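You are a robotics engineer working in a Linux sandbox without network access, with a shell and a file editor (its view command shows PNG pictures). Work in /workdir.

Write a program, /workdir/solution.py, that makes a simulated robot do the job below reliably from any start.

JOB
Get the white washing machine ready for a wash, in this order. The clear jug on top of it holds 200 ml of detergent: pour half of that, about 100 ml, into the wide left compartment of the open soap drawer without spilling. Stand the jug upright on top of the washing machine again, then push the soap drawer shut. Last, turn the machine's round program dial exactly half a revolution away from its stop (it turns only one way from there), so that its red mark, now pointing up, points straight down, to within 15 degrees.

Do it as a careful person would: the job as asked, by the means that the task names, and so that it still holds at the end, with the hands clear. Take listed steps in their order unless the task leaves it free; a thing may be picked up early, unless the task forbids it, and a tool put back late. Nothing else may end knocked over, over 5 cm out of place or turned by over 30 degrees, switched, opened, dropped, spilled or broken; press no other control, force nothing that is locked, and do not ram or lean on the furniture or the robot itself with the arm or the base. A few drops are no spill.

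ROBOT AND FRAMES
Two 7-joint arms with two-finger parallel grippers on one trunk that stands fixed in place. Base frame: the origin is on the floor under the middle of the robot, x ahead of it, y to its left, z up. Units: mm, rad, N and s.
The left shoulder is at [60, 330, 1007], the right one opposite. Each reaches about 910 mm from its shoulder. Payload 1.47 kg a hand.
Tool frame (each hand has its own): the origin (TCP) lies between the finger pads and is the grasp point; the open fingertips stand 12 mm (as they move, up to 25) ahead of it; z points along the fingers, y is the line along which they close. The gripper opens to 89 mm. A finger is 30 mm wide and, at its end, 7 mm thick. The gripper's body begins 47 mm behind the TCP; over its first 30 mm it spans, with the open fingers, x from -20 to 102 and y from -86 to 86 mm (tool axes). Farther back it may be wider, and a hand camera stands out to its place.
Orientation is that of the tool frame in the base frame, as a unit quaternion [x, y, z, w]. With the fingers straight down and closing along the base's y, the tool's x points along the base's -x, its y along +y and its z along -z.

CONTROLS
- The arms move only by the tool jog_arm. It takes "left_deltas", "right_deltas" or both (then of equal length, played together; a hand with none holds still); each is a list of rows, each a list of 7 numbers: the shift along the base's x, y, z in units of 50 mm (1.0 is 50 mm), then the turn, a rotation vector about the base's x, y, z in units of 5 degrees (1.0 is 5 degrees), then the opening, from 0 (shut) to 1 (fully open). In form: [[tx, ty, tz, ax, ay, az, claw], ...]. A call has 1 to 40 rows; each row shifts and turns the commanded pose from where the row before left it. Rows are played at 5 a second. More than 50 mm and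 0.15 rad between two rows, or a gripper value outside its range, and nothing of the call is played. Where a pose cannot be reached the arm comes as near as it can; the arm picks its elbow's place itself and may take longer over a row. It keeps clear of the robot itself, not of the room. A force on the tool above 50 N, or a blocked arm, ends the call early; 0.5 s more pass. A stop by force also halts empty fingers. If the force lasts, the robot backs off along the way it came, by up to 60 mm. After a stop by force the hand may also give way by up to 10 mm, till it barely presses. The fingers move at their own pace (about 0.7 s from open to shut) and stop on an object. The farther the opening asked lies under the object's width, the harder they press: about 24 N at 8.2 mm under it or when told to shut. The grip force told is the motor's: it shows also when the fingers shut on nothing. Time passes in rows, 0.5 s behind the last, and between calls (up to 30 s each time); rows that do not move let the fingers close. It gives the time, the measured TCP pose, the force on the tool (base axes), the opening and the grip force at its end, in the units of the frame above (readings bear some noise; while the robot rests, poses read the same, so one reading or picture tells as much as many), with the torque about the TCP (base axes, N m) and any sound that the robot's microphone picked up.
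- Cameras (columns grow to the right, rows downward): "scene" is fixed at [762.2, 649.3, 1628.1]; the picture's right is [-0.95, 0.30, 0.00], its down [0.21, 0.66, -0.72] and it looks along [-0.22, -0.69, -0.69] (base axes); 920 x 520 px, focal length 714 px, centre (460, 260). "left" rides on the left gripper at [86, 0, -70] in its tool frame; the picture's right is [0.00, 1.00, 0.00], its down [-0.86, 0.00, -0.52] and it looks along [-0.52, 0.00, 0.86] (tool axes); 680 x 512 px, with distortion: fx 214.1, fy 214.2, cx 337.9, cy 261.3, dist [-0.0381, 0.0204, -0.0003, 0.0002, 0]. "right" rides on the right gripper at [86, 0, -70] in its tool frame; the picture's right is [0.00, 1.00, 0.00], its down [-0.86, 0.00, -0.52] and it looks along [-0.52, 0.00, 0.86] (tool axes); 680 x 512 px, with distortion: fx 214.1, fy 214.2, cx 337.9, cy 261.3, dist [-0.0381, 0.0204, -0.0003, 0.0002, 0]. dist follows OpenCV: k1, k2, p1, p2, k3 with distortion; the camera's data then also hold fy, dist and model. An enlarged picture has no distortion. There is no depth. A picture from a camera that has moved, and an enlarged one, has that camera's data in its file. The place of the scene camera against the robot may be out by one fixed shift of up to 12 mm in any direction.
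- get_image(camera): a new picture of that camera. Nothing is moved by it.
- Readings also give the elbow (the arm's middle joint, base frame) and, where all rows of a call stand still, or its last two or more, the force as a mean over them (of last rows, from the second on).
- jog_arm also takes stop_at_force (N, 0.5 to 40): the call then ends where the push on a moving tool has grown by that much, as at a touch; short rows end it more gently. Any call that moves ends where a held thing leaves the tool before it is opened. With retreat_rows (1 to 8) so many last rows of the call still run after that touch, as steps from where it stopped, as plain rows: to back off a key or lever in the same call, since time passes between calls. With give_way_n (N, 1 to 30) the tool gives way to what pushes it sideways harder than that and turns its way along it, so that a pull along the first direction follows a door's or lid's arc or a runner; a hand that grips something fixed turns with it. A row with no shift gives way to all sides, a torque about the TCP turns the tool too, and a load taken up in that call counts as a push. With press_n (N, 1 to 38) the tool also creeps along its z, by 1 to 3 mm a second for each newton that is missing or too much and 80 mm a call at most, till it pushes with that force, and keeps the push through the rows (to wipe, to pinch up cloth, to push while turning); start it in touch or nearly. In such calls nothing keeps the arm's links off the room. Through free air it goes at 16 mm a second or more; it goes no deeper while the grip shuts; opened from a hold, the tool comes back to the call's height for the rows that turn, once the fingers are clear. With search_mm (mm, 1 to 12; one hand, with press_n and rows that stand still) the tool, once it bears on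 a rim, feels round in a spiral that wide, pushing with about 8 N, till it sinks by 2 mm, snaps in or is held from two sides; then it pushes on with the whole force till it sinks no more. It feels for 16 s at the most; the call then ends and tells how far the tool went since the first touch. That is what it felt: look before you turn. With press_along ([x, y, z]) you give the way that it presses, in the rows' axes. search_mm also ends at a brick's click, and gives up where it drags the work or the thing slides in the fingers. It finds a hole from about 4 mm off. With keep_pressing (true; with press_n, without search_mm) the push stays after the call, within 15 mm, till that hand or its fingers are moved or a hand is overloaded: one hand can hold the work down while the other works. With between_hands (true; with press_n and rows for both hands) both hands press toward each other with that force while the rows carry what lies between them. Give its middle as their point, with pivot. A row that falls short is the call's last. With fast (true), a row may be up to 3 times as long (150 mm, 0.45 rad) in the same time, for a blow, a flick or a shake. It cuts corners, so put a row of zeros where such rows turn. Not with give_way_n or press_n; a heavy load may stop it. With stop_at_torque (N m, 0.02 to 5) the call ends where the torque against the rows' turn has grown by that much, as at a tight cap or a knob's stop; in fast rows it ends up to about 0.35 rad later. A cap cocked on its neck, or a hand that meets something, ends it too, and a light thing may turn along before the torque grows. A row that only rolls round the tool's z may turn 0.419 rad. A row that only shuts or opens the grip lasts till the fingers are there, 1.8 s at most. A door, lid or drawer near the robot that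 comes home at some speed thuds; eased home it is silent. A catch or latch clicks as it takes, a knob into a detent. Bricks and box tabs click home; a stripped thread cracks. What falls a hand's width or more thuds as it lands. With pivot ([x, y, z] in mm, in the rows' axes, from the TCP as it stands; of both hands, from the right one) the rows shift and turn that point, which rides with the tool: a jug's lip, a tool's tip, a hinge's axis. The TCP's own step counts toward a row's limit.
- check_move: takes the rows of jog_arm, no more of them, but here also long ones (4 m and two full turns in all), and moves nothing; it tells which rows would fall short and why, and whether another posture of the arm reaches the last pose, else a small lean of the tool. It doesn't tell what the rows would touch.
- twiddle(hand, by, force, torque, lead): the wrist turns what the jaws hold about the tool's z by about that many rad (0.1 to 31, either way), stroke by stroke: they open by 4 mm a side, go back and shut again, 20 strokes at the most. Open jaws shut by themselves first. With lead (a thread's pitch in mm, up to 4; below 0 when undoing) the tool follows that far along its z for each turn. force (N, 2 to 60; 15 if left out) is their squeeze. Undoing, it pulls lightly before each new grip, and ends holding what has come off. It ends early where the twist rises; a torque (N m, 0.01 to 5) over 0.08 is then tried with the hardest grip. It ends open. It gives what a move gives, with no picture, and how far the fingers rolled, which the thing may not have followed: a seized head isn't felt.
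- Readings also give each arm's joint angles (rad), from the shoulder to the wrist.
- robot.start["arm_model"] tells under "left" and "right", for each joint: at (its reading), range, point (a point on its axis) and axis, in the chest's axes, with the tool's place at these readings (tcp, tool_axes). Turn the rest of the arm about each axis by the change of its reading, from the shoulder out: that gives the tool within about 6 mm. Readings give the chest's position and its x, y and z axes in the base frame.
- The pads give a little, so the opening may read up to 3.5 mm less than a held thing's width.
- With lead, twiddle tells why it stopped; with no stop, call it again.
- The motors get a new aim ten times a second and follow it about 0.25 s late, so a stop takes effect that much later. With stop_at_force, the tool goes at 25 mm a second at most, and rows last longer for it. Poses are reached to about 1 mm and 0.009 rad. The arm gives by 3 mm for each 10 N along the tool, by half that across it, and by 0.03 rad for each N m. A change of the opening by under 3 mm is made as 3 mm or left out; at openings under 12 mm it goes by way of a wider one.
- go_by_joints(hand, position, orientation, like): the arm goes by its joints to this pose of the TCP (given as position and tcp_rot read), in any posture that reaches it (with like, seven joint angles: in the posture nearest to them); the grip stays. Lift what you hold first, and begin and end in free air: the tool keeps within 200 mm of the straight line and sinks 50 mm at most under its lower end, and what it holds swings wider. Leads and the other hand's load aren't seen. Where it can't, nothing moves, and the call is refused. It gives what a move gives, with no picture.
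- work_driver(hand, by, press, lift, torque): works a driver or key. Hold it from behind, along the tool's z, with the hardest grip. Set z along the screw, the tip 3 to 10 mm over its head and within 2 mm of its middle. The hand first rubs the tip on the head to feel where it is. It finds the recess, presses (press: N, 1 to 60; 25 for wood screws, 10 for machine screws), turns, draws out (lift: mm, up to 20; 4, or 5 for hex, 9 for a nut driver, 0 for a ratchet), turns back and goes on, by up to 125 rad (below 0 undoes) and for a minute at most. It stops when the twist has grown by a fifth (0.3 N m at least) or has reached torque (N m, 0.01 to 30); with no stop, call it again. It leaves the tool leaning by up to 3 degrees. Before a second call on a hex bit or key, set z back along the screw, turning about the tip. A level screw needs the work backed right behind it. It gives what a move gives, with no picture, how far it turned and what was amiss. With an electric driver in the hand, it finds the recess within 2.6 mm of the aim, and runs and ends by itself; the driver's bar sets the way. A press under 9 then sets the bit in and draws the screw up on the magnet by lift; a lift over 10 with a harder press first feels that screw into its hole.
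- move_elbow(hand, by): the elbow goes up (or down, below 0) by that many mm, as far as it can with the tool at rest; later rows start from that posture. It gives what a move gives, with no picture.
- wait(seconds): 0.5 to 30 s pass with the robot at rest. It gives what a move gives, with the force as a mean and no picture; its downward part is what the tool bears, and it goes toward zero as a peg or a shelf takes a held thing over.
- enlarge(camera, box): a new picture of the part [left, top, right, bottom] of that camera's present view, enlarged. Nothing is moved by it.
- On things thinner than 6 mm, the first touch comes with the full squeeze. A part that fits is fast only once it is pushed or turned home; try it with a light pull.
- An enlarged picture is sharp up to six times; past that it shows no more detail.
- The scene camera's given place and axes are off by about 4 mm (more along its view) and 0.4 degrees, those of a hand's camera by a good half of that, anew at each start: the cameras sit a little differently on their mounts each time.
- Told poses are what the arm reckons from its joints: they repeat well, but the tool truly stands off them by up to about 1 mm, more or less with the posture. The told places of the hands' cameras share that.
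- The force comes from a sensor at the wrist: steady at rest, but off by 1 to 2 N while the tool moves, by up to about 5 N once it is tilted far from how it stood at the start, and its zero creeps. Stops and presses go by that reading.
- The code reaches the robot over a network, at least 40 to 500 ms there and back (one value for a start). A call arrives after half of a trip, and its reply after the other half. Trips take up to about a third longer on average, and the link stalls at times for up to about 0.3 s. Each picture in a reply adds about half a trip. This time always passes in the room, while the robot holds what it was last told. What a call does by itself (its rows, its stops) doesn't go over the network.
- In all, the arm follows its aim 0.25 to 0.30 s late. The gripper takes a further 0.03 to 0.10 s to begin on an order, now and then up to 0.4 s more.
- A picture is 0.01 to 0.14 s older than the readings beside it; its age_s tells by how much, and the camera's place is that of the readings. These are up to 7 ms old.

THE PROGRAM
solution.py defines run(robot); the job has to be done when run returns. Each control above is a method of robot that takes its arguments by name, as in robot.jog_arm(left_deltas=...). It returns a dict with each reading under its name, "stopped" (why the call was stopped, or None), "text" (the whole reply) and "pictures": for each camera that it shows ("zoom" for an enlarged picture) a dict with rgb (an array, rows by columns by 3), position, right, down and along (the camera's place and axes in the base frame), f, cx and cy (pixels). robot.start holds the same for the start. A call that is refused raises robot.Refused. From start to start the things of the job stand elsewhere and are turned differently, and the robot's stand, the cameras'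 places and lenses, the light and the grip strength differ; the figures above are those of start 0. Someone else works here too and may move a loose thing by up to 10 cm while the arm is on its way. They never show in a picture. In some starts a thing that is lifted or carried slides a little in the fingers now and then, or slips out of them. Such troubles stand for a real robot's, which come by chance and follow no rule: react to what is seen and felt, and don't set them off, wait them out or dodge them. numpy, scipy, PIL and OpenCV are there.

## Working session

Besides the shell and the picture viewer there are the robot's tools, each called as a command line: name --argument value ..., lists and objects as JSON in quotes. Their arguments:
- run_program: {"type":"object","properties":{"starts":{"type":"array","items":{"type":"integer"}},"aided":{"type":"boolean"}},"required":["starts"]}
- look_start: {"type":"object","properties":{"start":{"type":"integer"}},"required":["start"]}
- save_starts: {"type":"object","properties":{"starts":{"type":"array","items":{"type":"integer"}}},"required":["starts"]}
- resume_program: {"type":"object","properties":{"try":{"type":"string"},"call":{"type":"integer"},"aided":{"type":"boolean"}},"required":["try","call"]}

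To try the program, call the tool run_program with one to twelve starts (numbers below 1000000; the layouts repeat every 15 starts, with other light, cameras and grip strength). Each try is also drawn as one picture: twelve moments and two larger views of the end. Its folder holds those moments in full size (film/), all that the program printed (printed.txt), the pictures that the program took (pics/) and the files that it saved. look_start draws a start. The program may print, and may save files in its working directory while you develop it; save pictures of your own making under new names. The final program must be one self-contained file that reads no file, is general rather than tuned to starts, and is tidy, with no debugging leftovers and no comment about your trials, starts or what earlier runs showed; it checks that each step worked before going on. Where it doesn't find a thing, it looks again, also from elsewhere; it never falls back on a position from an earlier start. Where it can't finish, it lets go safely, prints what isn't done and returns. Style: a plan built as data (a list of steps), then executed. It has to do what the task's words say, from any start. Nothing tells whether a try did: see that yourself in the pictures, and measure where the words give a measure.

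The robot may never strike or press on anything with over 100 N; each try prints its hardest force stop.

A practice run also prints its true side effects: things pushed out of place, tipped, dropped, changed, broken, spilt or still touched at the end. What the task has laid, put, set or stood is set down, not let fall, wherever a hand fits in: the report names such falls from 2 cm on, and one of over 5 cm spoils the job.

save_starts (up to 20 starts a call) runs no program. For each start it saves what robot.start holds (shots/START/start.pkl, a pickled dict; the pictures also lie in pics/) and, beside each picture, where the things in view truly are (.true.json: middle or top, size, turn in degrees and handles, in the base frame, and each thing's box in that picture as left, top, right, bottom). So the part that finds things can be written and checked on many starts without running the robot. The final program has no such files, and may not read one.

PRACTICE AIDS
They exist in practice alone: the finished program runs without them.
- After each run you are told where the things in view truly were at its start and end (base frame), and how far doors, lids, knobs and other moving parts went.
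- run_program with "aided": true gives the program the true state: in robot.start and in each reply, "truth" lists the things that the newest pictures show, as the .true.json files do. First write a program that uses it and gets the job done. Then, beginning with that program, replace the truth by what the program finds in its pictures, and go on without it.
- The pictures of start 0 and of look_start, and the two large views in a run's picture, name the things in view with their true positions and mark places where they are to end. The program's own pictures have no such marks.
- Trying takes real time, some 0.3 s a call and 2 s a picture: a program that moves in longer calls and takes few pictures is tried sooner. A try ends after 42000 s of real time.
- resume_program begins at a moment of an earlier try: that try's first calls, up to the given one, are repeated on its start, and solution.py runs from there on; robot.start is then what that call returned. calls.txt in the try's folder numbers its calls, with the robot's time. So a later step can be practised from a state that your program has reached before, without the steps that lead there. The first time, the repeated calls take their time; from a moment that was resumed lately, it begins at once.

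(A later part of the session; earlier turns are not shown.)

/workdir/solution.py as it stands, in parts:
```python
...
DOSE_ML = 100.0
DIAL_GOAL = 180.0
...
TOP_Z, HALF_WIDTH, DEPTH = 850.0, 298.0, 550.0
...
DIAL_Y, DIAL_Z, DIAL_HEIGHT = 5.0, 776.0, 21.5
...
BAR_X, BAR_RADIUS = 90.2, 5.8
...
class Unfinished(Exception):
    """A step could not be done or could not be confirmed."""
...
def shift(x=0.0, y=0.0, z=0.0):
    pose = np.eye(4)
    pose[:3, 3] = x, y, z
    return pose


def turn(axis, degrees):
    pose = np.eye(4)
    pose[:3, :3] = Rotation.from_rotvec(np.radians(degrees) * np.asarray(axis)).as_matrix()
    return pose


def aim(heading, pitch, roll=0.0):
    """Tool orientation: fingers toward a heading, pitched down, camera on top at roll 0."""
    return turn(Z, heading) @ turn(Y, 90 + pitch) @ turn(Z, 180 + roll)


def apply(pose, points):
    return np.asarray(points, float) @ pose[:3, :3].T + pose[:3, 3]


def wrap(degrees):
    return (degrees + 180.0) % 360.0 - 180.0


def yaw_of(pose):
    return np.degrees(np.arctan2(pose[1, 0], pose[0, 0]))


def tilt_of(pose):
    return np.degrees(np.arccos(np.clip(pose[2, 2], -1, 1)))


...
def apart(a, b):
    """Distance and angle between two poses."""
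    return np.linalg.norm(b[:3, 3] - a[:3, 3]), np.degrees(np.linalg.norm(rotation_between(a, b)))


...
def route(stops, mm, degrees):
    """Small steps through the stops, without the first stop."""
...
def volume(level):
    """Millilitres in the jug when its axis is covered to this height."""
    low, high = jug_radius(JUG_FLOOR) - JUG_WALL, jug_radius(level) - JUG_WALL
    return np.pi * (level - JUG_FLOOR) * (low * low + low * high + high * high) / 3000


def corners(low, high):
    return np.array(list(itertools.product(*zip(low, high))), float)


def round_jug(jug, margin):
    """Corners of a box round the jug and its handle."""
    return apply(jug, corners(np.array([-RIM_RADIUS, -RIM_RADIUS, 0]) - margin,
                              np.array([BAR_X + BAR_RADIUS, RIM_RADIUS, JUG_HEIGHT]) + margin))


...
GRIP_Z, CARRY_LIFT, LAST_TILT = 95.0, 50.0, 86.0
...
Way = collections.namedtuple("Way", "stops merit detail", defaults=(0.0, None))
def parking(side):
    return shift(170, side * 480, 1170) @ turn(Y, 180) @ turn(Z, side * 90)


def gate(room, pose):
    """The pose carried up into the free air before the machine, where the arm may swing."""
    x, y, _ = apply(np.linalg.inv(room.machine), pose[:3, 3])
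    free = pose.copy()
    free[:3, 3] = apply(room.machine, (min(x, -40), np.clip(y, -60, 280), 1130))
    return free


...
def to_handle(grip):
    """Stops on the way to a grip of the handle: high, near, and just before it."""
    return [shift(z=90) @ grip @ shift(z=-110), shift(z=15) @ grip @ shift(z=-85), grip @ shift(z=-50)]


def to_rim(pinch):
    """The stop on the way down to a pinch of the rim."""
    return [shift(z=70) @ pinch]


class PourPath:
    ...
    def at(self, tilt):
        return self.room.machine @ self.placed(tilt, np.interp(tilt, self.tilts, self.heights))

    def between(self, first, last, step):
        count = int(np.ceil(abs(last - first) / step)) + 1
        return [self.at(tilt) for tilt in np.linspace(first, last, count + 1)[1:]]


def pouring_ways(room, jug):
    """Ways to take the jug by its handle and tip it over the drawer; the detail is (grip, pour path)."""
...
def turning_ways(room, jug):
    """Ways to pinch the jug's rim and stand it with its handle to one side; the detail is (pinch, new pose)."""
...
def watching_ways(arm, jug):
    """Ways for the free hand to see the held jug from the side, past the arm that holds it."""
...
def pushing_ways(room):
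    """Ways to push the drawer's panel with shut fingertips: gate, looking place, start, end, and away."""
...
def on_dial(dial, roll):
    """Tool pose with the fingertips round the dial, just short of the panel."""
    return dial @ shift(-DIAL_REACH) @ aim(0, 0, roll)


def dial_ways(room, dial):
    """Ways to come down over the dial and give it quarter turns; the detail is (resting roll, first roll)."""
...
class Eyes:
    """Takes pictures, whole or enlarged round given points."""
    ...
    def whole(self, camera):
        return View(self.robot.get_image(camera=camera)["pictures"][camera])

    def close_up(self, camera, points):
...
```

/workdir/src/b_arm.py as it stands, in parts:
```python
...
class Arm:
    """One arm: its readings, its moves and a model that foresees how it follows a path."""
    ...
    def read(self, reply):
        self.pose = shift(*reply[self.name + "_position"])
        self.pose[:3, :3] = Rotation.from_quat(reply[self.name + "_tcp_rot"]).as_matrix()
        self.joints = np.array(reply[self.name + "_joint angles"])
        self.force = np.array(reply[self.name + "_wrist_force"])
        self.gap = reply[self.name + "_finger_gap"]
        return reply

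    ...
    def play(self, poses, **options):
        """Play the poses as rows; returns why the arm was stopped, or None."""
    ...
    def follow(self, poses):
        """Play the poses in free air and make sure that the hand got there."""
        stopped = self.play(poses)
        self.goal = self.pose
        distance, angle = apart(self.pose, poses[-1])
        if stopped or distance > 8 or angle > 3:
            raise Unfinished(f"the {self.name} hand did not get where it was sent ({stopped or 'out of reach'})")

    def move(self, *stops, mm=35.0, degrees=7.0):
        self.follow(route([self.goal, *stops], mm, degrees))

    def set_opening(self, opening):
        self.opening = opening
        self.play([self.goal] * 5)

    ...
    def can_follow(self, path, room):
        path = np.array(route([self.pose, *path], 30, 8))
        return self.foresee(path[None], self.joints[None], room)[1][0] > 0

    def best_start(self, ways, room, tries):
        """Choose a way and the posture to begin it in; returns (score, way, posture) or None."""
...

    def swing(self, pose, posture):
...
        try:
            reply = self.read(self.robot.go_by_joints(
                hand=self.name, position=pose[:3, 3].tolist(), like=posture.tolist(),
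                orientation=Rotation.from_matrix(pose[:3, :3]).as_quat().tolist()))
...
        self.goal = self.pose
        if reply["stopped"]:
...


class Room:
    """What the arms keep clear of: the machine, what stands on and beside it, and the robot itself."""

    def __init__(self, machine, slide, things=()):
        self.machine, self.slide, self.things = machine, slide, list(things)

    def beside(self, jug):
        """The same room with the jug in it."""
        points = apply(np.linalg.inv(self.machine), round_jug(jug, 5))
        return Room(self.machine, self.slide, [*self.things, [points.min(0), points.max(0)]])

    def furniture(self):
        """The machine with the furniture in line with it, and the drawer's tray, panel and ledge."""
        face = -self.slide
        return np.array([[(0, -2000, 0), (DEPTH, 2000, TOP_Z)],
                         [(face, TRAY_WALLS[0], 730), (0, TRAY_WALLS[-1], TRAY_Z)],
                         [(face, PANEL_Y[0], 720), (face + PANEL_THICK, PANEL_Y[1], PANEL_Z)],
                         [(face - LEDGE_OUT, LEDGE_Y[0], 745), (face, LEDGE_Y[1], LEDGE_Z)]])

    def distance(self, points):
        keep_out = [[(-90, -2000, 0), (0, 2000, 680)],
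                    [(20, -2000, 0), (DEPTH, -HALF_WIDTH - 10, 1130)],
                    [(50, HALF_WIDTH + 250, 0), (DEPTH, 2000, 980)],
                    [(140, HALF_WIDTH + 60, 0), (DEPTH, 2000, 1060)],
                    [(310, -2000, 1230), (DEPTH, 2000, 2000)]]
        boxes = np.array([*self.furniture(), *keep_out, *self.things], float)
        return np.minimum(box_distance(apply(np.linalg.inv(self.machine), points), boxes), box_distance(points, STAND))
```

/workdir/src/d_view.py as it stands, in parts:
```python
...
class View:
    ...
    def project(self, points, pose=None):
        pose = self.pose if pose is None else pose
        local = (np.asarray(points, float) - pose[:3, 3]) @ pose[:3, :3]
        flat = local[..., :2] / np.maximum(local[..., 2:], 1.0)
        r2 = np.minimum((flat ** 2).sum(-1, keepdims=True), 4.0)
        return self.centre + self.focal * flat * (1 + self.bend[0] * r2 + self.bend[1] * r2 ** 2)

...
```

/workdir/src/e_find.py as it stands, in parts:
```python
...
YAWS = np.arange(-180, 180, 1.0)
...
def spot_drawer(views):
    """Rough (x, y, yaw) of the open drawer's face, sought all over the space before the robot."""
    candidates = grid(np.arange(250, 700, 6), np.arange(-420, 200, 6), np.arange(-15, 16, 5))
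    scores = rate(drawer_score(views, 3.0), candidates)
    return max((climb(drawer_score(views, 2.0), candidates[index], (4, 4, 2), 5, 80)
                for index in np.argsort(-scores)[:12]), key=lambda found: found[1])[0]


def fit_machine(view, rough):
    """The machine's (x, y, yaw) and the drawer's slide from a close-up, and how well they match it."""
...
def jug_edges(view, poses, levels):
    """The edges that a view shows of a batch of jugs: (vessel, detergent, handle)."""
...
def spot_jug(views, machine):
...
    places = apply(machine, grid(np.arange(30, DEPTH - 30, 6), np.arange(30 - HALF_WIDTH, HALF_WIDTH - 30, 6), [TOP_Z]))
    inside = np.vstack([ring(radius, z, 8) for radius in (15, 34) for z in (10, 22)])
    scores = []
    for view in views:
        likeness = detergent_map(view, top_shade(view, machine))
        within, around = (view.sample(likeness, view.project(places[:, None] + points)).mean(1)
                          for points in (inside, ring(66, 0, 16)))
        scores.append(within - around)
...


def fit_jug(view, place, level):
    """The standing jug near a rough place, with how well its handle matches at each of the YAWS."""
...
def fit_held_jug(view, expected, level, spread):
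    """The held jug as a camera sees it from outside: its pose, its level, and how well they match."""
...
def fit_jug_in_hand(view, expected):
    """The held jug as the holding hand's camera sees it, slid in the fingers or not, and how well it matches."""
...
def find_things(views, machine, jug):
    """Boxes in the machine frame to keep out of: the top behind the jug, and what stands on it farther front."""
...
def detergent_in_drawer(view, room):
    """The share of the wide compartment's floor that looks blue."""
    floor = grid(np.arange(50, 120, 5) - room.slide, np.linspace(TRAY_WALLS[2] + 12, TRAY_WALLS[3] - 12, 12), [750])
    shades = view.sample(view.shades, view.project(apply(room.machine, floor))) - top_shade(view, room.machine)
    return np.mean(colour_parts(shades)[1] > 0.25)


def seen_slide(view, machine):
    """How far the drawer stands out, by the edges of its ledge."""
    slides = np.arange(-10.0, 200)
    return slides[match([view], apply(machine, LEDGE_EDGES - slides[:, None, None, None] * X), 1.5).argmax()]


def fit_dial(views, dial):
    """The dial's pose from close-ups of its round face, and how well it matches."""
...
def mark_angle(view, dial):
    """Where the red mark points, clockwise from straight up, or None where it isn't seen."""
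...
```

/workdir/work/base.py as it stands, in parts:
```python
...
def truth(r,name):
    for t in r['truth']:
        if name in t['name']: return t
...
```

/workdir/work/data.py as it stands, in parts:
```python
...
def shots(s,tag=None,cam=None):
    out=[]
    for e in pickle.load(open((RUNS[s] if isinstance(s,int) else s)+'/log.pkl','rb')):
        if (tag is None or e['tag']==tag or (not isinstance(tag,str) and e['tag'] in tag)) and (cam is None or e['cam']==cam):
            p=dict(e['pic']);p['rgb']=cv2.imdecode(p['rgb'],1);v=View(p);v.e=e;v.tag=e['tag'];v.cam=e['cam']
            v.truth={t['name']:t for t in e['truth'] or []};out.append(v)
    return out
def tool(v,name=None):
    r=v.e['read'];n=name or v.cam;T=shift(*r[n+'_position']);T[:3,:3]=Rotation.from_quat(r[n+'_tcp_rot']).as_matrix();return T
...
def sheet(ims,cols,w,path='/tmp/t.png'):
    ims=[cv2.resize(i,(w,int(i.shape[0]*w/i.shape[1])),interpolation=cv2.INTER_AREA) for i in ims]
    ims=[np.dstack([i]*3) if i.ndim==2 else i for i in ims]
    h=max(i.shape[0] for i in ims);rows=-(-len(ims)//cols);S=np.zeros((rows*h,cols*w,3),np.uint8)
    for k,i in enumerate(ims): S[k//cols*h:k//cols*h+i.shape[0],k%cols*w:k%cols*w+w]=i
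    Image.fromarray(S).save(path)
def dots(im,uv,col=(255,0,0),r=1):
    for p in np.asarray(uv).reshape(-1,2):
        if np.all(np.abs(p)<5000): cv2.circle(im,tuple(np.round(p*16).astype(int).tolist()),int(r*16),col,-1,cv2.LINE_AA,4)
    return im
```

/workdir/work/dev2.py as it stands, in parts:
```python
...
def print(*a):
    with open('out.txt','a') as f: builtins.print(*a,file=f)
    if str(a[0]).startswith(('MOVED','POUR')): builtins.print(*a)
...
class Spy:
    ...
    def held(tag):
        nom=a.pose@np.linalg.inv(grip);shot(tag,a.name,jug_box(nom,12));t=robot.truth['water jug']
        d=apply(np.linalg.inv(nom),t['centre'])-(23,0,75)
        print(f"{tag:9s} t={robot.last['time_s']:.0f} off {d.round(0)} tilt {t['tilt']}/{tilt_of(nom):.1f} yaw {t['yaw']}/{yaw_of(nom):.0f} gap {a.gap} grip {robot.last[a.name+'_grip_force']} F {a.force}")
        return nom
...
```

```bash
cd /workdir && cat > src/f_job.py <<'E'


# ---------------------------------------------------------------------------------------- job

# Places to look over the machine from: x, y to the arm's side, z, heading toward the middle, pitch.
LOOKOUTS = ((330, 170, 1180, 15, 62), (300, 230, 1200, 22, 72), (350, 150, 1200, 5, 55))
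JUG_OPENING, DIAL_OPENING = 0.4, 0.85
FULL_LEVEL = 38.0
# The thick detergent runs out till this much is left at this tilt, and so much more for each further degree.
KEPT_ML, KEPT_TILT, ML_PER_DEGREE = 100.0, 80.8, 12.3


class Job:
    """The steps of the job, and what has been seen and is held."""

    def __init__(self, robot):
        self.robot = robot
        self.arms = left, right = Arm(robot, "left"), Arm(robot, "right")
        left.other, right.other = right, left
        self.eyes = Eyes(robot, {arm.name: arm for arm in self.arms})
        self.room, self.jug, self.level = None, None, FULL_LEVEL
        self.holder, self.grip, self.pour, self.tilt = None, None, None, None
        self.full = None

    # Getting about

    def begin(self, ways, room, arms=None, least=-np.inf, tries=40):
        """Swing the best placed arm to the start of the best way; returns (arm, way), or two Nones."""
        open_ways = {arm: list(ways) for arm in arms or self.arms}
        for _ in range(4):
            offers = [(arm.best_start(own, room, tries), arm) for arm, own in open_ways.items() if own]
            offers = [(*offer, arm) for offer, arm in offers if offer and offer[0] > least]
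            if not offers:
                break
            _, way, posture, arm = max(offers, key=lambda offer: offer[0])
            if arm.swing(way.stops[0], posture) and arm.can_follow(way.stops, room):
                return arm, way
            open_ways[arm] = [other for other in open_ways[arm] if other is not way]
            if len(way.stops) > 1:
                self.go(arm, parking(arm.side))
        return None, None

    def go(self, arm, pose):
        """Bring an empty hand to a pose in the free air."""
        if self.room is None or arm.can_follow([pose], self.room):
            arm.move(pose)
        else:
            self.begin([Way([pose])], self.room, [arm], tries=200)
            if apart(arm.pose, pose)[0] > 20:
                raise Unfinished(f"the {arm.name} arm finds no way through the free air")

    def park(self):
        for arm in self.arms:
            if apart(arm.pose, parking(arm.side))[0] > 20:
                self.go(arm, parking(arm.side))

    def lookouts(self):
        """Take both hands from one lookout to the next, and yield their pictures from each."""
        for x, y, z, heading, pitch in LOOKOUTS:
            for arm in self.arms:
                self.go(arm, shift(x, arm.side * y, z) @ aim(-arm.side * heading, pitch, 180))
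            yield {arm.name: self.eyes.whole(arm.name) for arm in self.arms}

    # Finding

    def find_machine(self):
        for views in self.lookouts():
            rough = spot_drawer(list(views.values()))
            front = apply(shift(*rough[:2]) @ turn(Z, rough[2]), corners((-40, -45, 740), (200, 315, TOP_Z)))
            fits = [fit_machine(self.eyes.close_up(camera, front), rough) for camera in views]
            found = np.array([fit for fit, drawer, body in fits if drawer > 0.52 and body > 0.2])
            if len(found) == len(views) and np.ptp(found, axis=0).max() < 18:
                x, y, yaw, slide = found.mean(0)
                self.room = Room(shift(x, y) @ turn(Z, yaw), slide)
                return
        raise Unfinished("the washing machine's open drawer was not seen")

    def see_jug(self, cameras, place, expected_yaw=None):
        """The jug's pose from close-ups round a place, or None; notes its level."""
        around = shift(*place) @ turn(Z, expected_yaw or 0)
        box = round_jug(around, 25) if expected_yaw is not None else place + corners((-120, -120, -15), (120, 120, 170))
        fits = {camera: fit_jug(self.eyes.close_up(camera, box), place, self.level) for camera in cameras}
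        fits = {camera: fit for camera, fit in fits.items() if fit.quality > 0.4}
        places = [fit.place for camera, fit in fits.items() if camera != "scene"]
        if not places:
            return None
        handles = np.mean([fit.handles for fit in fits.values()], 0)
        if expected_yaw is not None:
            handles += 0.2 * np.exp(-(wrap(YAWS - expected_yaw) / 20) ** 2)
        elif len(fits) < 2 or handles.max() < 0.3:
            return None
        self.level = np.median([fit.level for fit in fits.values()])
        return shift(*np.mean(places, 0), TOP_Z) @ turn(Z, YAWS[handles.argmax()])

    def find_jug(self):
        for views in self.lookouts():
            place = spot_jug(list(views.values()), self.room.machine)
            self.jug = self.see_jug([*views, "scene"], place)
            if self.jug is not None:
                self.full = self.full or volume(self.level)
                self.park()
                self.room.things = find_things([*views.values(), self.eyes.whole("scene")], self.room.machine, self.jug)
                return
        raise Unfinished("the jug was not seen on the machine")

    # The jug

    def take_hold(self, arm, grip, way_to, widths):
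        """Close in on the jug, looking from each stop, and grip it; backs out if it has moved or isn't felt."""
        arm.opening, trail, leeway = JUG_OPENING, [arm.goal], 25
        for index in range(len(way_to(grip))):
            arm.move(way_to(self.jug @ grip)[index], mm=15 if index else 35)
            trail.append(arm.goal)
            seen = self.see_jug([arm.name], self.jug[:3, 3], yaw_of(self.jug))
            if seen is None or max(apart(seen, self.jug)) > leeway:
                break
            self.jug, leeway = seen, 12
        else:
            trail.append(way_to(self.jug @ grip)[-1])
            arm.move(trail[-1], self.jug @ grip, mm=10)
            arm.set_opening(0.0)
            if widths[0] < arm.gap < widths[1]:
                self.holder, self.grip, self.trail = arm, grip, trail
                return True
            arm.set_opening(JUG_OPENING)
        arm.move(*reversed(trail), mm=20)
        return False

    def carry(self, poses):
        """Take the held jug through these poses of its own."""
        self.holder.follow([pose @ self.grip for pose in poses])
        if self.holder.gap < 2:
            raise Unfinished("the jug slipped out of the fingers")

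    def held_jug(self):
        return self.holder.pose @ np.linalg.inv(self.grip)

    def set_down(self, place):
        """Lower the held jug till the top takes its weight, and open the fingers."""
        arm = self.holder
        self.carry(route([self.held_jug(), shift(z=10) @ place], 6, 3))
        touched = arm.play(route([arm.goal, shift(z=-12) @ place @ self.grip], 2, 2), stop_at_force=3.0)
        if not touched:
            raise Unfinished("the machine's top was not felt under the jug")
        self.jug = shift(*self.held_jug()[:2, 3], TOP_Z) @ turn(Z, yaw_of(self.held_jug()))
        arm.set_opening(JUG_OPENING)
        self.holder = None

    def turn_jug(self):
        """Stand the jug with its handle to one side, where a hand can take it; False if no arm can."""
        arm, way = self.begin(turning_ways(self.room, self.jug), self.room)
        if arm is None:
            return False
        pinch, new = way.detail
        if self.take_hold(arm, pinch, to_rim, (2, 14)):
            self.carry(route([self.jug, shift(z=10) @ self.jug, shift(z=10) @ new], 8, 4))
            self.set_down(new)
            arm.move(*to_rim(arm.goal), mm=10)
            arm.move(way.stops[-1])
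        return True

    def take_jug(self):
        for attempt in range(6):
            ways = pouring_ways(self.room, self.jug)
            arm, way = self.begin(ways, self.room, least=0.15 if attempt < 3 else -np.inf)
            if arm is None and not self.turn_jug():
                arm, way = self.begin(ways, self.room)
                if arm is None:
                    raise Unfinished("no arm reaches the jug")
            if arm is not None:
                grip, self.pour = way.detail
                if self.take_hold(arm, grip, to_handle, (7, 16)):
                    self.carry(route([self.jug, shift(z=CARRY_LIFT) @ self.jug], 8, 3))
                    return
            self.park()
            self.find_jug()
        raise Unfinished("the jug's handle could not be gripped")

    def tip_to(self, tilt):
        """Tip the jug about its lip, slowly where the detergent runs."""
        bounds = (0, 58, 70, LAST_TILT)
        stretches = list(zip(bounds, bounds[1:], (2.5, 1.2, 0.5)))
        poses = []
        for low, high, step in stretches if tilt > self.tilt else stretches[::-1]:
            first, last = np.clip((self.tilt, tilt), low, high)
            if first != last:
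                poses += self.pour.between(first, last, step if tilt > self.tilt else max(step, 1.2))
        self.tilt = max(self.tilt, tilt)
        self.carry(poses)
        self.tilt = tilt

    def look_at_level(self, watch):
        """What is in the held jug in ml, or None; where the jug has slid in the fingers, that is noted."""
        jug, watcher = self.held_jug(), self.holder.other
        around = round_jug(jug, 15)
        fits = [fit_held_jug(self.eyes.close_up("scene", around), jug, self.level, 7)]
        if watch:
            watcher.move(watch.stops[1])
            fits.insert(0, fit_held_jug(self.eyes.close_up(watcher.name, around), jug, self.level, 4))
            watcher.move(watch.stops[0])
        fit = next((fit for fit in fits if fit.quality > 0.42), None)
        if fit is None:
            return None
        self.follow_slide(fit.pose)
        self.level = fit.level
        return volume(fit.level)

    def follow_slide(self, seen):
        """Take the jug's seen turn in the fingers for its grip, if it is more than the usual sag."""
        expected = self.held_jug()
        twist = np.linalg.inv(expected) @ seen @ turn(Y, 1.0)
        twist[:3, 3] = 0
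        if tilt_of(twist) > 3.0:
            bar = shift(BAR_X, 0, GRIP_Z)
            self.grip = bar @ np.linalg.inv(twist) @ np.linalg.inv(bar) @ self.grip

    def pour_dose(self):
        self.carry(route([self.held_jug(), self.pour.at(0)], 15, 4))
        self.tilt = 0.0
        watcher = self.holder.other
        _, watch = self.begin(watching_ways(watcher, self.held_jug()), self.room.beside(self.held_jug()), [watcher], tries=20)
        start = self.look_at_level(watch) or self.full
        tilt = KEPT_TILT + (KEPT_ML - (self.full - 0.45 * DOSE_ML)) / ML_PER_DEGREE
        for _ in range(5):
            self.tip_to(min(tilt, LAST_TILT))
            self.robot.wait(seconds=4)
            self.tip_to(0.0)
            left = self.look_at_level(watch)
            if left is None:
                raise Unfinished("the level in the jug was not seen")
            missing = DOSE_ML - (start - left)
            if missing < 9:
                return
            tilt += (missing - 2) / ML_PER_DEGREE
        raise Unfinished("too little detergent came out of the jug")

    def stand_jug(self):
        arm = self.holder
        if self.tilt:
            self.tip_to(0.0)
        self.tilt = None
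        self.carry(route([self.held_jug(), shift(z=CARRY_LIFT - 15) @ self.jug], 15, 4))
        seen, quality = fit_jug_in_hand(self.eyes.close_up(arm.name, round_jug(self.held_jug(), 12)), self.held_jug())
        if quality > 0.35:
            self.follow_slide(seen)
        self.set_down(self.jug)
        high, near, before = to_handle(arm.goal)
        arm.move(before, near, mm=12)
        for stop in (high, gate(self.room, high)):
            arm.move(stop)
            seen = self.see_jug([arm.name, "scene"], self.jug[:3, 3], yaw_of(self.jug))
            if seen is not None:
                self.jug = seen
                arm.move(gate(self.room, high))
                break
        else:
            self.park()
            self.find_jug()
        self.park()
        print(f"About {self.full - volume(self.level):.0f} ml of {self.full:.0f} ml were poured.")

    # The machine's front

    def shut_drawer(self):
        opened, shut = self.room, Room(self.room.machine, 0, self.room.things).beside(self.jug)
        arm, way = self.begin(pushing_ways(opened), shut)
        if arm is None:
            raise Unfinished("no arm reaches the drawer")
        _, look, start, flush, clear, away, out = way.stops
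        front = apply(opened.machine, corners((-opened.slide - 40, 65, 740), (30, 315, TOP_Z)))
        arm.opening = 1.0
        arm.move(look)
        if not any(detergent_in_drawer(self.eyes.close_up(camera, front), opened) > 0.15 for camera in (arm.name, "scene")):
            raise Unfinished("no detergent is seen in the wide compartment")
        inward = opened.machine[:3, 0]
        for _ in range(2):
            arm.opening, arm.clicks = 0.0, 0
            arm.move(start)
            arm.play(route([start, shift(*-15 * inward) @ flush], 5, 2), stop_at_force=38.0)
            for force in (20.0, 38.0):
                if not arm.clicks:
                    arm.play(route([arm.goal, shift(*20 * inward) @ flush], 2, 2), stop_at_force=force)
            arm.move(clear, mm=20)
            arm.opening = 1.0
            arm.move(away)
            if seen_slide(self.eyes.close_up(arm.name, front), opened.machine) < (15 if arm.clicks else 7):
                self.room = shut
                arm.move(out)
                self.park()
                return
        raise Unfinished("the drawer did not go home")

    def see_dial(self, arm, dial):
        """The dial's pose and where its mark points, or two Nones."""
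        view = self.eyes.close_up(arm.name, apply(dial, corners((-DIAL_HEIGHT, -45, -45), (0, 45, 45))))
        seen, quality = fit_dial([view], dial)
        angle = mark_angle(view, seen) if quality > 0.55 else None
        return (None, None) if angle is None else (seen, angle)

    def twist_dial(self, arm, dial, first, last):
        """Grip the dial at one roll and turn it to another, shifting the hand to where it is not pushed aside."""
        arm.move(on_dial(dial, first))
        free = arm.force
        arm.set_opening(0.0)
        if not 44 < arm.gap < 58:
            arm.set_opening(DIAL_OPENING)
            raise Unfinished("the dial was not felt between the fingers")
        for roll in np.linspace(first, last, int(np.ceil(abs(last - first) / 23)) + 1):
            push = dial[:3, :3].T @ (arm.force - free)
            dial = dial @ shift(0, *np.clip(0.1 * push[1:], -2.5, 2.5))
            if arm.play(route([arm.goal, on_dial(dial, roll)], 5, 4), stop_at_torque=0.7):
                break
        arm.set_opening(DIAL_OPENING)

    def turn_dial(self):
        dial = self.room.machine @ shift(0, DIAL_Y, DIAL_Z)
        arm, way = self.begin(dial_ways(self.room, dial), self.room, tries=100)
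        if arm is None:
            raise Unfinished("no arm reaches the dial")
        resting, first = way.detail
        arm.opening = DIAL_OPENING
        for offset in ((0, 0, 0), (-40, 0, -30), (-40, 30, 10)):
            arm.move(shift(*offset) @ way.stops[1])
            seen, angle = self.see_dial(arm, dial)
            if seen is not None:
                break
        else:
            raise Unfinished("the dial was not seen")
        dial, direction = seen, 1
        above = shift(-10, 0, 75) @ on_dial(dial, resting)
        arm.move(above, on_dial(dial, resting), mm=10)
        for _ in range(6):
            remaining = wrap(DIAL_GOAL - angle) if abs(angle) > 20 else direction * DIAL_GOAL
            if abs(remaining) < 5:
                arm.move(above, mm=15)
                arm.move(way.stops[0])
                return
            begin = first if remaining > 0 else first + 90
            self.twist_dial(arm, dial, begin, begin + np.clip(remaining, -90, 90))
            arm.move(on_dial(dial, resting))
            angle = self.see_dial(arm, dial)[1]
            if angle is None:
                arm.move(above, mm=15)
                angle = self.see_dial(arm, dial)[1]
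                if angle is None:
                    raise Unfinished("the dial's red mark was not seen")
                arm.move(on_dial(dial, resting), mm=10)
            if abs(angle) < 20:
                direction = -direction
        raise Unfinished("the dial's red mark does not point down")

    def let_go(self):
        """After a failed step: stand the jug back if it is held, and draw the hands back."""
        if self.holder is not None:
            self.stand_jug()
        for arm in self.arms:
            if arm.pose[2, 3] < 1100:
                arm.set_opening(max(arm.opening, min(1.0, (arm.gap + 25) / 89)))
                back = arm.goal @ shift(z=-70)
                arm.move(back, gate(self.room, back), mm=15)


PLAN = [
    ("find the washing machine", Job.find_machine),
    ("find the jug", Job.find_jug),
    ("take the jug by its handle", Job.take_jug),
    ("pour half of the detergent into the wide compartment", Job.pour_dose),
    ("stand the jug on the machine", Job.stand_jug),
    ("shut the soap drawer", Job.shut_drawer),
    ("turn the dial half a revolution", Job.turn_dial),
    ("move the hands clear", Job.park),
]


def run(robot):
    job = Job(robot)
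    for index, (_, step) in enumerate(PLAN):
        try:
            step(job)
        except (Unfinished, robot.Refused) as trouble:
            print(f"Stopped: {trouble}. Not done: {'; '.join(name for name, _ in PLAN[index:])}.")
            try:
                job.let_go()
            except (Unfinished, robot.Refused) as trouble:
                print(f"The hands could not be cleared: {trouble}.")
            return
    print("The washing machine is ready.")
E
python - <<'E'
s=open('/workdir/src/b_arm.py').read()
a=s.index('    def swing');b=s.index('class Room')
s=s[:a]+'''    def swing(self, pose, posture):
        """Go by the joints through free air; returns whether the hand got there."""
        try:
            reply = self.read(self.robot.go_by_joints(
                hand=self.name, position=pose[:3, 3].tolist(), like=posture.tolist(),
                orientation=Rotation.from_matrix(pose[:3, :3]).as_quat().tolist()))
        except self.robot.Refused:
            return False
        self.goal = self.pose
        if reply["stopped"]:
            raise Unfinished(f"the {self.name} arm was stopped on its way ({reply['stopped']})")
        return apart(self.pose, pose)[0] < 10


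'''+s[b:]
open('/workdir/src/b_arm.py','w').write(s)
s=open('/workdir/src/e_find.py').read()
s=s.replace('''    """Rough place of the jug's foot, sought all over the machine's top, and how sure it is."""''','''    """Rough place of the jug's foot, sought all over the machine's top."""''').replace('''    scores = np.mean(scores, 0)
    return places[scores.argmax()], scores.max()''','''    return places[np.sum(scores, 0).argmax()]''')
open('/workdir/src/e_find.py','w').write(s)
E
cat > work/spy.py <<'E'


# ---- development wrapper (not part of the solution)
import pickle,builtins,inspect,time
np.set_printoptions(precision=2,suppress=True,linewidth=200,legacy='1.25')
def note(*a):
    with open('out.txt','a') as f: builtins.print(*a,file=f)
class Spy:
    def __init__(s,robot): s.r=robot;s.start=robot.start;s.Refused=robot.Refused;s.last=robot.start;s.log=[];s.truth={};s.n=0;s.job=None;s.see(robot.start)
    def see(s,r):
        for t in r.get('truth') or []: s.truth[t['name']]=t
    def __getattr__(s,n):
        def f(**k):
            st=[x.function for x in inspect.stack(0)[1:12] if x.function in vars(Job)]
            try: r=getattr(s.r,n)(**k)
            except s.Refused as e: note('   REFUSED',n,st,str(e)[:200]);raise
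            s.n+=1
            if 'time_s' in r: s.last=r
            for l in r['text'].split('\n'):
                if any(w in l for w in ('sound','heard','short','stopp','left the','click','thud')): note('   >>',s.n,n,st[:1],l[:110])
            if n=='go_by_joints': note('   swing',s.n,k['hand'],st[:3],np.array(r[k['hand']+'_joint angles']),'dq',np.abs(np.array(r[k['hand']+'_joint angles'])-k['like']).max().round(2))
            if 'twist_dial' in st[:1]: note('      F',[np.array(r[a+'_wrist_force']) for a in('left','right') if a+'_deltas' in k],[np.array(r[a+'_wrist_torque']) for a in('left','right') if a+'_deltas' in k])
            for c,p in r['pictures'].items():
                s.see(r)
                q=dict(p);q['rgb']=cv2.imencode('.png',p['rgb'])[1]
                s.log.append(dict(tag=st[0] if st else '',stack=st,n=s.n,cam=k.get('camera'),pic=q,truth=r.get('truth'),extra=dict(grip=getattr(s.job,'grip',None),holder=getattr(getattr(s.job,'holder',None),'name',None),jug=getattr(s.job,'jug',None),level=getattr(s.job,'level',None),machine=getattr(getattr(s.job,'room',None),'machine',None)),read={a:b for a,b in s.last.items() if a not in('pictures','truth','text')}))
            return r
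        return f
SPY=[None]
def brief(x):
    if isinstance(x,StandingJug): return f"{x.place.round(1)} ml {volume(x.level):.0f} q{x.quality:.2f} yaw {YAWS[x.handles.argmax()]} h{x.handles.max():.2f}"
    if isinstance(x,HeldJug): return f"{brief(x.pose)} ml {volume(x.level):.0f} q{x.quality:.2f}"
    if isinstance(x,Way): return f"way {x.merit:.2f} {x.detail[1].bearing if x.detail and isinstance(x.detail[1],PourPath) else x.detail if x.detail and np.isscalar(x.detail[0]) else ''}"
    if isinstance(x,Arm): return x.name
    if isinstance(x,np.ndarray) and x.shape==(4,4): return f"{x[:3,3].round(1)} yaw {yaw_of(x):.1f} tilt {tilt_of(x):.1f}"
    if isinstance(x,(tuple,list)): return '('+', '.join(map(brief,x))+')'
    if isinstance(x,(float,np.floating)): return f"{x:.2f}"
    return str(x)
def traced(f,name,args=False):
    def g(*a,**k):
        r=f(*a,**k);t=SPY[0].truth.get('water jug')
        note(f"{SPY[0].n:3d} t{SPY[0].last['time_s']:.0f}",name,brief(a[1:]) if args else '',brief(r),f"TRUE {t['centre']} {t['yaw']} tilt {t['tilt']}" if t and SPY[0].start.get('truth') and name in('see_jug','look_at_level','fit_jug_in_hand') else '');return r
    return g
for _n in ('fit_machine','fit_jug','fit_held_jug','fit_jug_in_hand','fit_dial','mark_angle','seen_slide','detergent_in_drawer','spot_jug','spot_drawer'): globals()[_n]=traced(globals()[_n],_n)
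for _n in ('begin','see_jug','take_hold','look_at_level','turn_jug'): setattr(Job,_n,traced(getattr(Job,_n),_n))
Job.tip_to=traced(Job.tip_to,'tip_to',True)
_sd=Job.set_down
def _set_down(self,place):
    a=self.holder;_sd(self,place);note('    set down at',(a.pose@np.linalg.inv(self.grip))[:3,3]-place[:3,3],'grip',brief(self.grip))
Job.set_down=_set_down
_init=Job.__init__
def _job(self,robot): _init(self,robot);robot.job=self
Job.__init__=_job
_run=run
def run(robot):
    SPY[0]=Spy(robot)
    try: _run(SPY[0])
    finally: note('END t',SPY[0].last['time_s'],'calls',SPY[0].n);pickle.dump(SPY[0].log,open('log.pkl','wb'))
E
cat > work/build.sh <<'E'
#!/bin/bash
cd /workdir; cat src/{a_head,b_arm,c_paths,d_view,e_find,f_job}.py > solution.py
[ "$1" = dev ] && cat work/spy.py >> solution.py
python -c "import ast;ast.parse(open('solution.py').read())" && wc -l solution.py
E
chmod +x work/build.sh; work/build.sh dev; python -c "import solution, numpy; print(numpy.__version__)"; python -m pyflakes solution.py 2>&1 | head
```

```text
1271 solution.py
2.3.5
python3.13: No module named pyflakes
```

run_program --starts '[0,7]' --aided true

```text
start 0: the program ran to its end; ended at 266 s after 100 calls; force stops 0; side effects: none; picture: runs/016_start0/film.png
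truly, at the start (base frame, mm): water jug middle [816.0, 8.0, 925.0], turned -177.0 degrees; washing machine soap drawer middle [537.0, 35.0, 770.0], slid to 160.0 (shut 0.0, open 200.0); washing machine top top [895.0, -150.0, 850.0], turned -90.0 degrees; washing machine program dial middle [606.0, -145.0, 776.0], turned to 0.0 degrees (shut 0.0, open 315.0); washing machine power button middle [614.0, -300.0, 760.0], slid to -0.0 (shut 0.0, open 2.0)
truly, at the end (base frame, mm): water jug middle [813.0, 14.0, 925.0], turned -177.0 degrees; washing machine soap drawer middle [697.0, 35.0, 770.0], slid to -0.0 (shut 0.0, open 200.0); washing machine top top [895.0, -150.0, 850.0], turned -90.0 degrees; washing machine program dial middle [606.0, -145.0, 776.0], turned to 179.3 degrees (shut 0.0, open 315.0)
truly, parts that move: washing machine soap drawer slides from 0 (shut) to 200 (open) mm: 160 at the start, -0 to 160 on the way, -0 at the end; washing machine program dial turns from 0 (shut) to 315 (open) degrees: 0 at the start, 0 to 179.3 on the way, 179.3 at the end; washing machine power button slides from 0 (shut) to 2 (open) mm: -0 at the start, -0 to -0 on the way, -0 at the end; small spray bottle trigger turns from 0 (shut) to 20 (open) degrees: -0 at the start, -0 to -0 on the way, -0 at the end; towel warmer button slides from 0 (shut) to 3 (open) mm: -0 at the start, -0 to -0 on the way, -0 at the end; washing machine start button slides from 0 (shut) to 2 (open) mm: -0 at the start, -0 to -0 on the way, -0 at the end; towel warmer lid turns from 0 (shut) to 95 (open) degrees: -0 at the start, -0 to -0 on the way, -0 at the end; washing machine door turns from 0 (shut) to 130 (open) degrees: 0 at the start, 0 to 0 on the way, 0 at the end
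About 169 ml of 199 ml were poured.
The washing machine is ready.

start 7: the program ran to its end; ended at 236 s after 100 calls; force stops 0; side effects: none; picture: runs/016_start7/film.png
truly, at the start (base frame, mm): water jug middle [637.0, 29.0, 925.0], turned 139.0 degrees; washing machine soap drawer middle [487.0, 86.0, 770.0], slid to 160.0 (shut 0.0, open 200.0); washing machine top top [845.0, -100.0, 850.0], turned -90.0 degrees; washing machine program dial middle [556.0, -95.0, 776.0], turned to 0.0 degrees (shut 0.0, open 315.0); washing machine power button middle [564.0, -250.0, 760.0], slid to -0.0 (shut 0.0, open 2.0)
truly, at the end (base frame, mm): water jug middle [642.0, 34.0, 925.0], turned 144.0 degrees; washing machine soap drawer middle [647.0, 86.0, 770.0], slid to -0.0 (shut 0.0, open 200.0); washing machine top top [845.0, -100.0, 850.0], turned -90.0 degrees; washing machine program dial middle [556.0, -95.0, 776.0], turned to 179.9 degrees (shut 0.0, open 315.0)
truly, parts that move: washing machine soap drawer slides from 0 (shut) to 200 (open) mm: 160 at the start, -0 to 160 on the way, -0 at the end; washing machine program dial turns from 0 (shut) to 315 (open) degrees: 0 at the start, 0 to 179.9 on the way, 179.9 at the end; washing machine power button slides from 0 (shut) to 2 (open) mm: -0 at the start, -0 to -0 on the way, -0 at the end; small spray bottle trigger turns from 0 (shut) to 20 (open) degrees: -0 at the start, -0 to -0 on the way, -0 at the end; towel warmer button slides from 0 (shut) to 3 (open) mm: -0 at the start, -0 to -0 on the way, -0 at the end; washing machine start button slides from 0 (shut) to 2 (open) mm: -0 at the start, -0 to -0 on the way, -0 at the end; washing machine door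 turns from 0 (shut) to 130 (open) degrees: 0 at the start, 0 to 0 on the way, 0 at the end
About 85 ml of 200 ml were poured.
The washing machine is ready.
```

```bash
cd /workdir && cat runs/016_start0/out.txt | cut -c1-200; echo; cat runs/016_start7/out.txt | cut -c1-200 | grep -v '   F '
```

```text
  4 t4 spot_drawer  [ 450.74 -150.33   -0.83] 
  5 t4 fit_machine  ([ 608.28 -149.49   -0.75  158.  ], 0.75, 0.57) 
  6 t4 fit_machine  ([ 615.96 -150.75   -0.23  161.  ], 0.78, 0.80) 
 10 t12 spot_jug  [859.46   5.78 850.  ] 
 11 t12 fit_jug  [831.7  10.8] ml 198 q0.63 yaw -178.0 h0.80 
 12 t12 fit_jug  [833.4   4. ] ml 199 q0.69 yaw -177.0 h0.74 
 13 t12 fit_jug  [844.7  13.5] ml 211 q0.64 yaw -178.0 h0.79 
 13 t12 see_jug  [832.5   7.4 850. ] yaw -178.0 tilt 0.0 TRUE [816.0, 8.0, 925.0] -177.0 tilt 0
   swing 14 left ['begin', 'go', 'park'] [-0.45 -0.91 -0.2   2.12 -0.16  1.92  0.94] dq 0.02
 14 t21 begin  (left, way 0.00 ) 
   swing 15 right ['begin', 'go', 'park'] [-0.45 -0.91 -0.19  2.12 -0.16  1.92  0.95] dq 0.02
 15 t26 begin  (right, way 0.00 ) 
   swing 17 right ['begin', 'take_jug'] [-0.13  0.04  0.2   1.9   1.23  1.24 -1.84] dq 0.06
 17 t33 begin  (right, way -0.30 180) 
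 19 t35 fit_jug  [837.2   6.2] ml 187 q0.58 yaw -176.0 h0.95 
 19 t35 see_jug  [837.2   6.2 850. ] yaw -176.0 tilt 0.0 TRUE [816.0, 8.0, 925.0] -177.0 tilt 0
 21 t38 fit_jug  [837.6   6.2] ml 198 q0.59 yaw -177.0 h0.76 
 21 t38 see_jug  [837.6   6.2 850. ] yaw -177.0 tilt 0.0 TRUE [816.0, 8.0, 925.0] -177.0 tilt 0
 23 t41 fit_jug  [837.6   6.2] ml 199 q0.65 yaw -177.0 h0.68 
 23 t41 see_jug  [837.6   6.2 850. ] yaw -177.0 tilt 0.0 TRUE [816.0, 8.0, 925.0] -177.0 tilt 0
 25 t47 take_hold  True 
   swing 28 left ['begin', 'pour_dose'] [ 0.47 -0.96 -1.23  1.99  0.39  2.08 -0.19] dq 0.02
 28 t58 begin  (left, way 0.66 ) 
 29 t58 fit_held_jug  [478.7  89.3 895.3] yaw 179.8 tilt 0.7 ml 208 q0.54 
 31 t62 fit_held_jug  [474.5  81.8 896.8] yaw 178.0 tilt 1.0 ml 202 q0.68 
 32 t67 look_at_level  201.94 TRUE [451.0, 83.0, 970.0] 180.0 tilt 2
 34 t79 tip_to (76.37) None 
 37 t95 tip_to (0.00) None 
 38 t95 fit_held_jug  [476.9  85.3 893.4] yaw -177.8 tilt 6.9 ml 208 q0.48 
 40 t99 fit_held_jug  [472.7  76.8 895.3] yaw 178.7 tilt 7.6 ml 196 q0.70 
 41 t103 look_at_level  196.26 TRUE [450.0, 85.0, 968.0] -179.0 tilt 7
 43 t118 tip_to (83.88) None 
 46 t135 tip_to (0.00) None 
 47 t135 fit_held_jug  [472.2  91.1 889.4] yaw 179.6 tilt 0.6 ml 4 q0.49 
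 49 t139 fit_held_jug  [471.8  85.2 898. ] yaw 175.1 tilt 2.4 ml 9 q0.50 
 50 t144 look_at_level  8.79 TRUE [450.0, 89.0, 969.0] -178.0 tilt 1
 52 t150 fit_jug_in_hand  ([835.3  10.  879.1] yaw -174.2 tilt 2.4, 0.50) TRUE [812.0, 13.0, 953.0] -173.0 tilt 3
   >> 54 jog_arm ['set_down'] stopped in row 4 (right hand): the force on the tool changed by as much as was asked; the commanded pose now l
    set down at [-0.33  0.21  7.01] grip [90.8  3.8 96.1] yaw -100.3 tilt 106.5
 58 t162 fit_jug  [834.5  12.9] ml 21 q0.49 yaw -176.0 h0.89 
 59 t162 fit_jug  [841.7  18.5] ml 41 q0.76 yaw -177.0 h0.81 
 59 t162 see_jug  [834.5  12.9 850. ] yaw -176.0 tilt 0.0 TRUE [813.0, 14.0, 925.0] -177.0 tilt 0
   swing 62 right ['begin', 'go', 'park'] [-1.46 -0.92  0.2   2.12  0.17  1.93  0.3 ] dq 0.05
 62 t174 begin  (right, way 0.00 ) 
   swing 63 left ['begin', 'shut_drawer'] [ 0.51 -0.55  0.39  2.35 -0.64  0.81  1.22] dq 0.03
 63 t176 begin  (left, way 0.00 ) 
 65 t179 detergent_in_drawer  0.93 
   >> 68 jog_arm ['shut_drawer'] heard: click
   >> 68 jog_arm ['shut_drawer'] stopped in row 16 (left hand): the force on the tool changed by as much as was asked; the commanded pose now l
 71 t197 seen_slide  -6.00 
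   swing 74 left ['begin', 'turn_dial'] [ 0.33  0.46  0.83  1.74 -2.09  1.3   2.05] dq 0.03
 74 t208 begin  (left, way 0.00 (0, 0)) 
 76 t211 fit_dial  ([ 618.8 -149.2  777.4] yaw -0.5 tilt 0.0, 0.93) 
 76 t211 mark_angle  0.23 
      F [array([ 1.3, -0.5,  1.8])] [array([-0.03,  0.28,  0.08])]
      F [array([-2.1,  5.4,  3. ])] [array([-0.1 ,  0.12, -0.04])]
      F [array([-4.5,  7.3,  3.4])] [array([0.06, 0.17, 0.53])]
      F [array([-1.2,  3.7,  1.2])] [array([-0.11,  0.25, -0.08])]
   >> 82 jog_arm ['twist_dial'] heard: click
      F [array([-3. ,  6.5,  3.3])] [array([-0.06,  0.64, -0.28])]
      F [array([-3.3,  5.2,  4.1])] [array([-0.08,  0.59,  0.  ])]
   >> 84 jog_arm ['twist_dial'] heard: click
      F [array([-2.2,  1.5,  1.6])] [array([ 0.02, -0.04,  0.09])]
      F [array([ 1.1, -0.1,  1.5])] [array([-0.02,  0.22,  0.02])]
 87 t234 fit_dial  ([ 619.2 -149.   777.8] yaw -0.5 tilt 0.0, 0.94) 
 87 t234 mark_angle  86.84 
      F [array([ 0.7, -0.3,  1.6])] [array([-0.02,  0.24,  0.04])]
      F [array([-3.5,  7.1,  2.8])] [array([-0.06,  0.17, -0.25])]
      F [array([-2.3,  6.1,  2.9])] [array([0.11, 0.25, 0.11])]
      F [array([-2.2,  5.1,  2.4])] [array([-0.01,  0.21,  0.27])]
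   >> 92 jog_arm ['twist_dial'] heard: click
      F [array([-1.3,  3. ,  1.2])] [array([-0.01, -0.09,  0.31])]
      F [array([-1.4,  5.2,  2.9])] [array([-0.06,  0.69, -0.17])]
   >> 94 jog_arm ['twist_dial'] heard: click
      F [array([-2. ,  3.7,  1.3])] [array([0.18, 0.2 , 0.05])]
      F [array([1.3, 0.3, 1.3])] [array([-0.03,  0.18, -0.06])]
 97 t255 fit_dial  ([ 619.1 -148.9  777.8] yaw -0.5 tilt 0.0, 0.94) 
 97 t255 mark_angle  179.06 
END t 265.8 calls 100

  4 t4 spot_drawer  [ 403.62 -102.81    0.14] 
  5 t4 fit_machine  ([ 566.44 -101.05   -0.6   163.  ], 0.61, 0.54) 
  6 t4 fit_machine  ([ 562.38 -102.96    0.1   158.  ], 0.65, 0.66) 
 10 t9 spot_jug  [654.92  13.6  850.  ] 
 11 t9 fit_jug  [650.2  16.6] ml 199 q0.61 yaw 139.0 h0.79 
 12 t9 fit_jug  [650.4  12.4] ml 200 q0.65 yaw 141.0 h0.79 
 13 t9 fit_jug  [652.4  10.5] ml 211 q0.67 yaw 138.0 h0.64 
 13 t9 see_jug  [650.3  14.5 850. ] yaw 139.0 tilt 0.0 TRUE [637.0, 29.0, 925.0] 139.0 tilt 0
   swing 14 left ['begin', 'go', 'park'] [-0.23 -0.95 -0.27  2.11 -0.24  1.95  1.1 ] dq 0.02
 14 t16 begin  (left, way 0.00 ) 
   swing 15 right ['begin', 'go', 'park'] [-0.45 -0.91 -0.19  2.12 -0.16  1.92  0.95] dq 0.03
 15 t21 begin  (right, way 0.00 ) 
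   swing 17 left ['begin', 'take_jug'] [-1.11 -0.43  1.92  1.7  -0.78  1.31  1.75] dq 0.04
 17 t27 begin  (left, way -0.30 180) 
 19 t29 fit_jug  [656.4  12.8] ml 194 q0.61 yaw 140.0 h0.81 
 19 t29 see_jug  [656.4  12.8 850. ] yaw 140.0 tilt 0.0 TRUE [637.0, 29.0, 925.0] 139.0 tilt 0
 21 t31 fit_jug  [655.8  13.1] ml 202 q0.53 yaw 140.0 h0.69 
 21 t31 see_jug  [655.8  13.1 850. ] yaw 140.0 tilt 0.0 TRUE [637.0, 29.0, 925.0] 139.0 tilt 0
 23 t33 fit_jug  [655.9  13.5] ml 201 q0.53 yaw 140.0 h0.64 
 23 t33 see_jug  [655.9  13.5 850. ] yaw 140.0 tilt 0.0 TRUE [637.0, 29.0, 925.0] 139.0 tilt 0
 25 t38 take_hold  True 
   swing 28 right ['begin', 'pour_dose'] [ 0.75 -0.78 -1.39  1.81  0.37  2.34 -0.41] dq 0.48
 28 t47 begin  (right, way 0.66 ) 
 29 t47 fit_held_jug  [418.2 122.  900.7] yaw -178.6 tilt 3.7 ml 213 q0.55 
 31 t52 fit_held_jug  [419.8 125.  892.3] yaw -179.7 tilt 5.0 ml 203 q0.57 
 32 t56 look_at_level  203.03 TRUE [400.0, 130.0, 970.0] -179.0 tilt 4
 34 t68 tip_to (76.36) None 
 37 t82 tip_to (0.00) None 
 38 t82 fit_held_jug  [413.6 115.  887.9] yaw -179.0 tilt 5.8 ml 149 q0.52 
 40 t87 fit_held_jug  [419.9 126.1 891. ] yaw -179.0 tilt 7.3 ml 159 q0.53 
 41 t91 look_at_level  159.04 TRUE [401.0, 133.0, 969.0] -178.0 tilt 6
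 43 t104 tip_to (80.75) None 
 46 t120 tip_to (0.00) None 
 47 t120 fit_held_jug  [419.5 132.4 906.2] yaw 176.9 tilt 5.0 ml 77 q0.51 
 49 t124 fit_held_jug  [421.  146.4 897.8] yaw -178.3 tilt 4.4 ml 89 q0.41 
 50 t129 look_at_level  76.67 TRUE [402.0, 132.0, 974.0] -180.0 tilt 5
 52 t133 fit_jug_in_hand  ([665.1  18.9 884.1] yaw 142.5 tilt 2.1, 0.45) TRUE [641.0, 33.0, 958.0] 143.0 tilt 1
   >> 54 jog_arm ['set_down'] stopped in row 7 (left hand): the force on the tool changed by as much as was asked; the commanded pose now li
    set down at [-0.55 -0.47  1.62] grip [90.8  3.8 96.2] yaw -94.4 tilt 107.4
 58 t144 fit_jug  [661.2  18.6] ml 107 q0.47 yaw 145.0 h0.74 
 59 t144 fit_jug  [658.6  17. ] ml 122 q0.72 yaw 143.0 h0.74 
 59 t144 see_jug  [661.2  18.6 850. ] yaw 144.0 tilt 0.0 TRUE [642.0, 34.0, 925.0] 144.0 tilt 0
   swing 63 right ['begin', 'shut_drawer'] [ 0.6  -0.24  0.68  2.13 -1.1   1.1   1.79] dq 0.02
 63 t158 begin  (right, way 0.00 ) 
 65 t160 detergent_in_drawer  0.79 
   >> 68 jog_arm ['shut_drawer'] heard: click
   >> 68 jog_arm ['shut_drawer'] stopped in row 15 (right hand): the force on the tool changed by as much as was asked; the commanded pose now 
 71 t176 seen_slide  -4.00 
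   swing 74 left ['begin', 'turn_dial'] [-0.12  0.4   1.32  2.01 -2.09  1.43  2.08] dq 0.04
 74 t187 begin  (left, way 0.00 (0, 0)) 
 76 t190 fit_dial  ([569.9 -97.9 777.3] yaw -0.3 tilt 0.0, 1.01) 
 76 t190 mark_angle  -0.28 
   >> 82 jog_arm ['twist_dial'] heard: click
   >> 84 jog_arm ['twist_dial'] heard: click
 87 t210 fit_dial  ([569.8 -97.5 777.5] yaw -0.3 tilt 0.0, 0.90) 
 87 t210 mark_angle  87.17 
   >> 92 jog_arm ['twist_dial'] heard: click
   >> 94 jog_arm ['twist_dial'] heard: click
 97 t228 fit_dial  ([569.7 -97.4 777.7] yaw -0.3 tilt 0.0, 0.92) 
 97 t228 mark_angle  179.62 
   swing 100 left ['begin', 'go', 'park'] [-0.06 -0.99 -0.32  2.1  -0.29  1.99  1.21] dq 0.03
100 t236 begin  (left, way 0.00 ) 
END t 235.5 calls 100
```

```bash
cd /workdir && cat > work/v2.py <<'E'
exec(open('/workdir/work/data.py').read())
ims=[]
for r in sys.argv[1:]:
    V=shots('/workdir/runs/'+r,'look_at_level');V=[v for v in V if v.cam!='scene'][:4]
    for v in V:
        e=v.e['extra'];J=tool(v,e['holder'])@np.linalg.inv(e['grip']);f=fit_held_jug(v,J,e['level'],4)
        im=v.rgb.copy()
        for ed,c in zip(jug_edges(v,f.pose[None],np.array([f.level])),((255,0,0),(0,255,0),(255,0,255))): dots(im,v.project(ed.mean(-2)),c,1)
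        ims.append(im)
sheet(ims,4,480)
E
python work/v2.py 016_start0 016_start7
```

```text
(no output)
```

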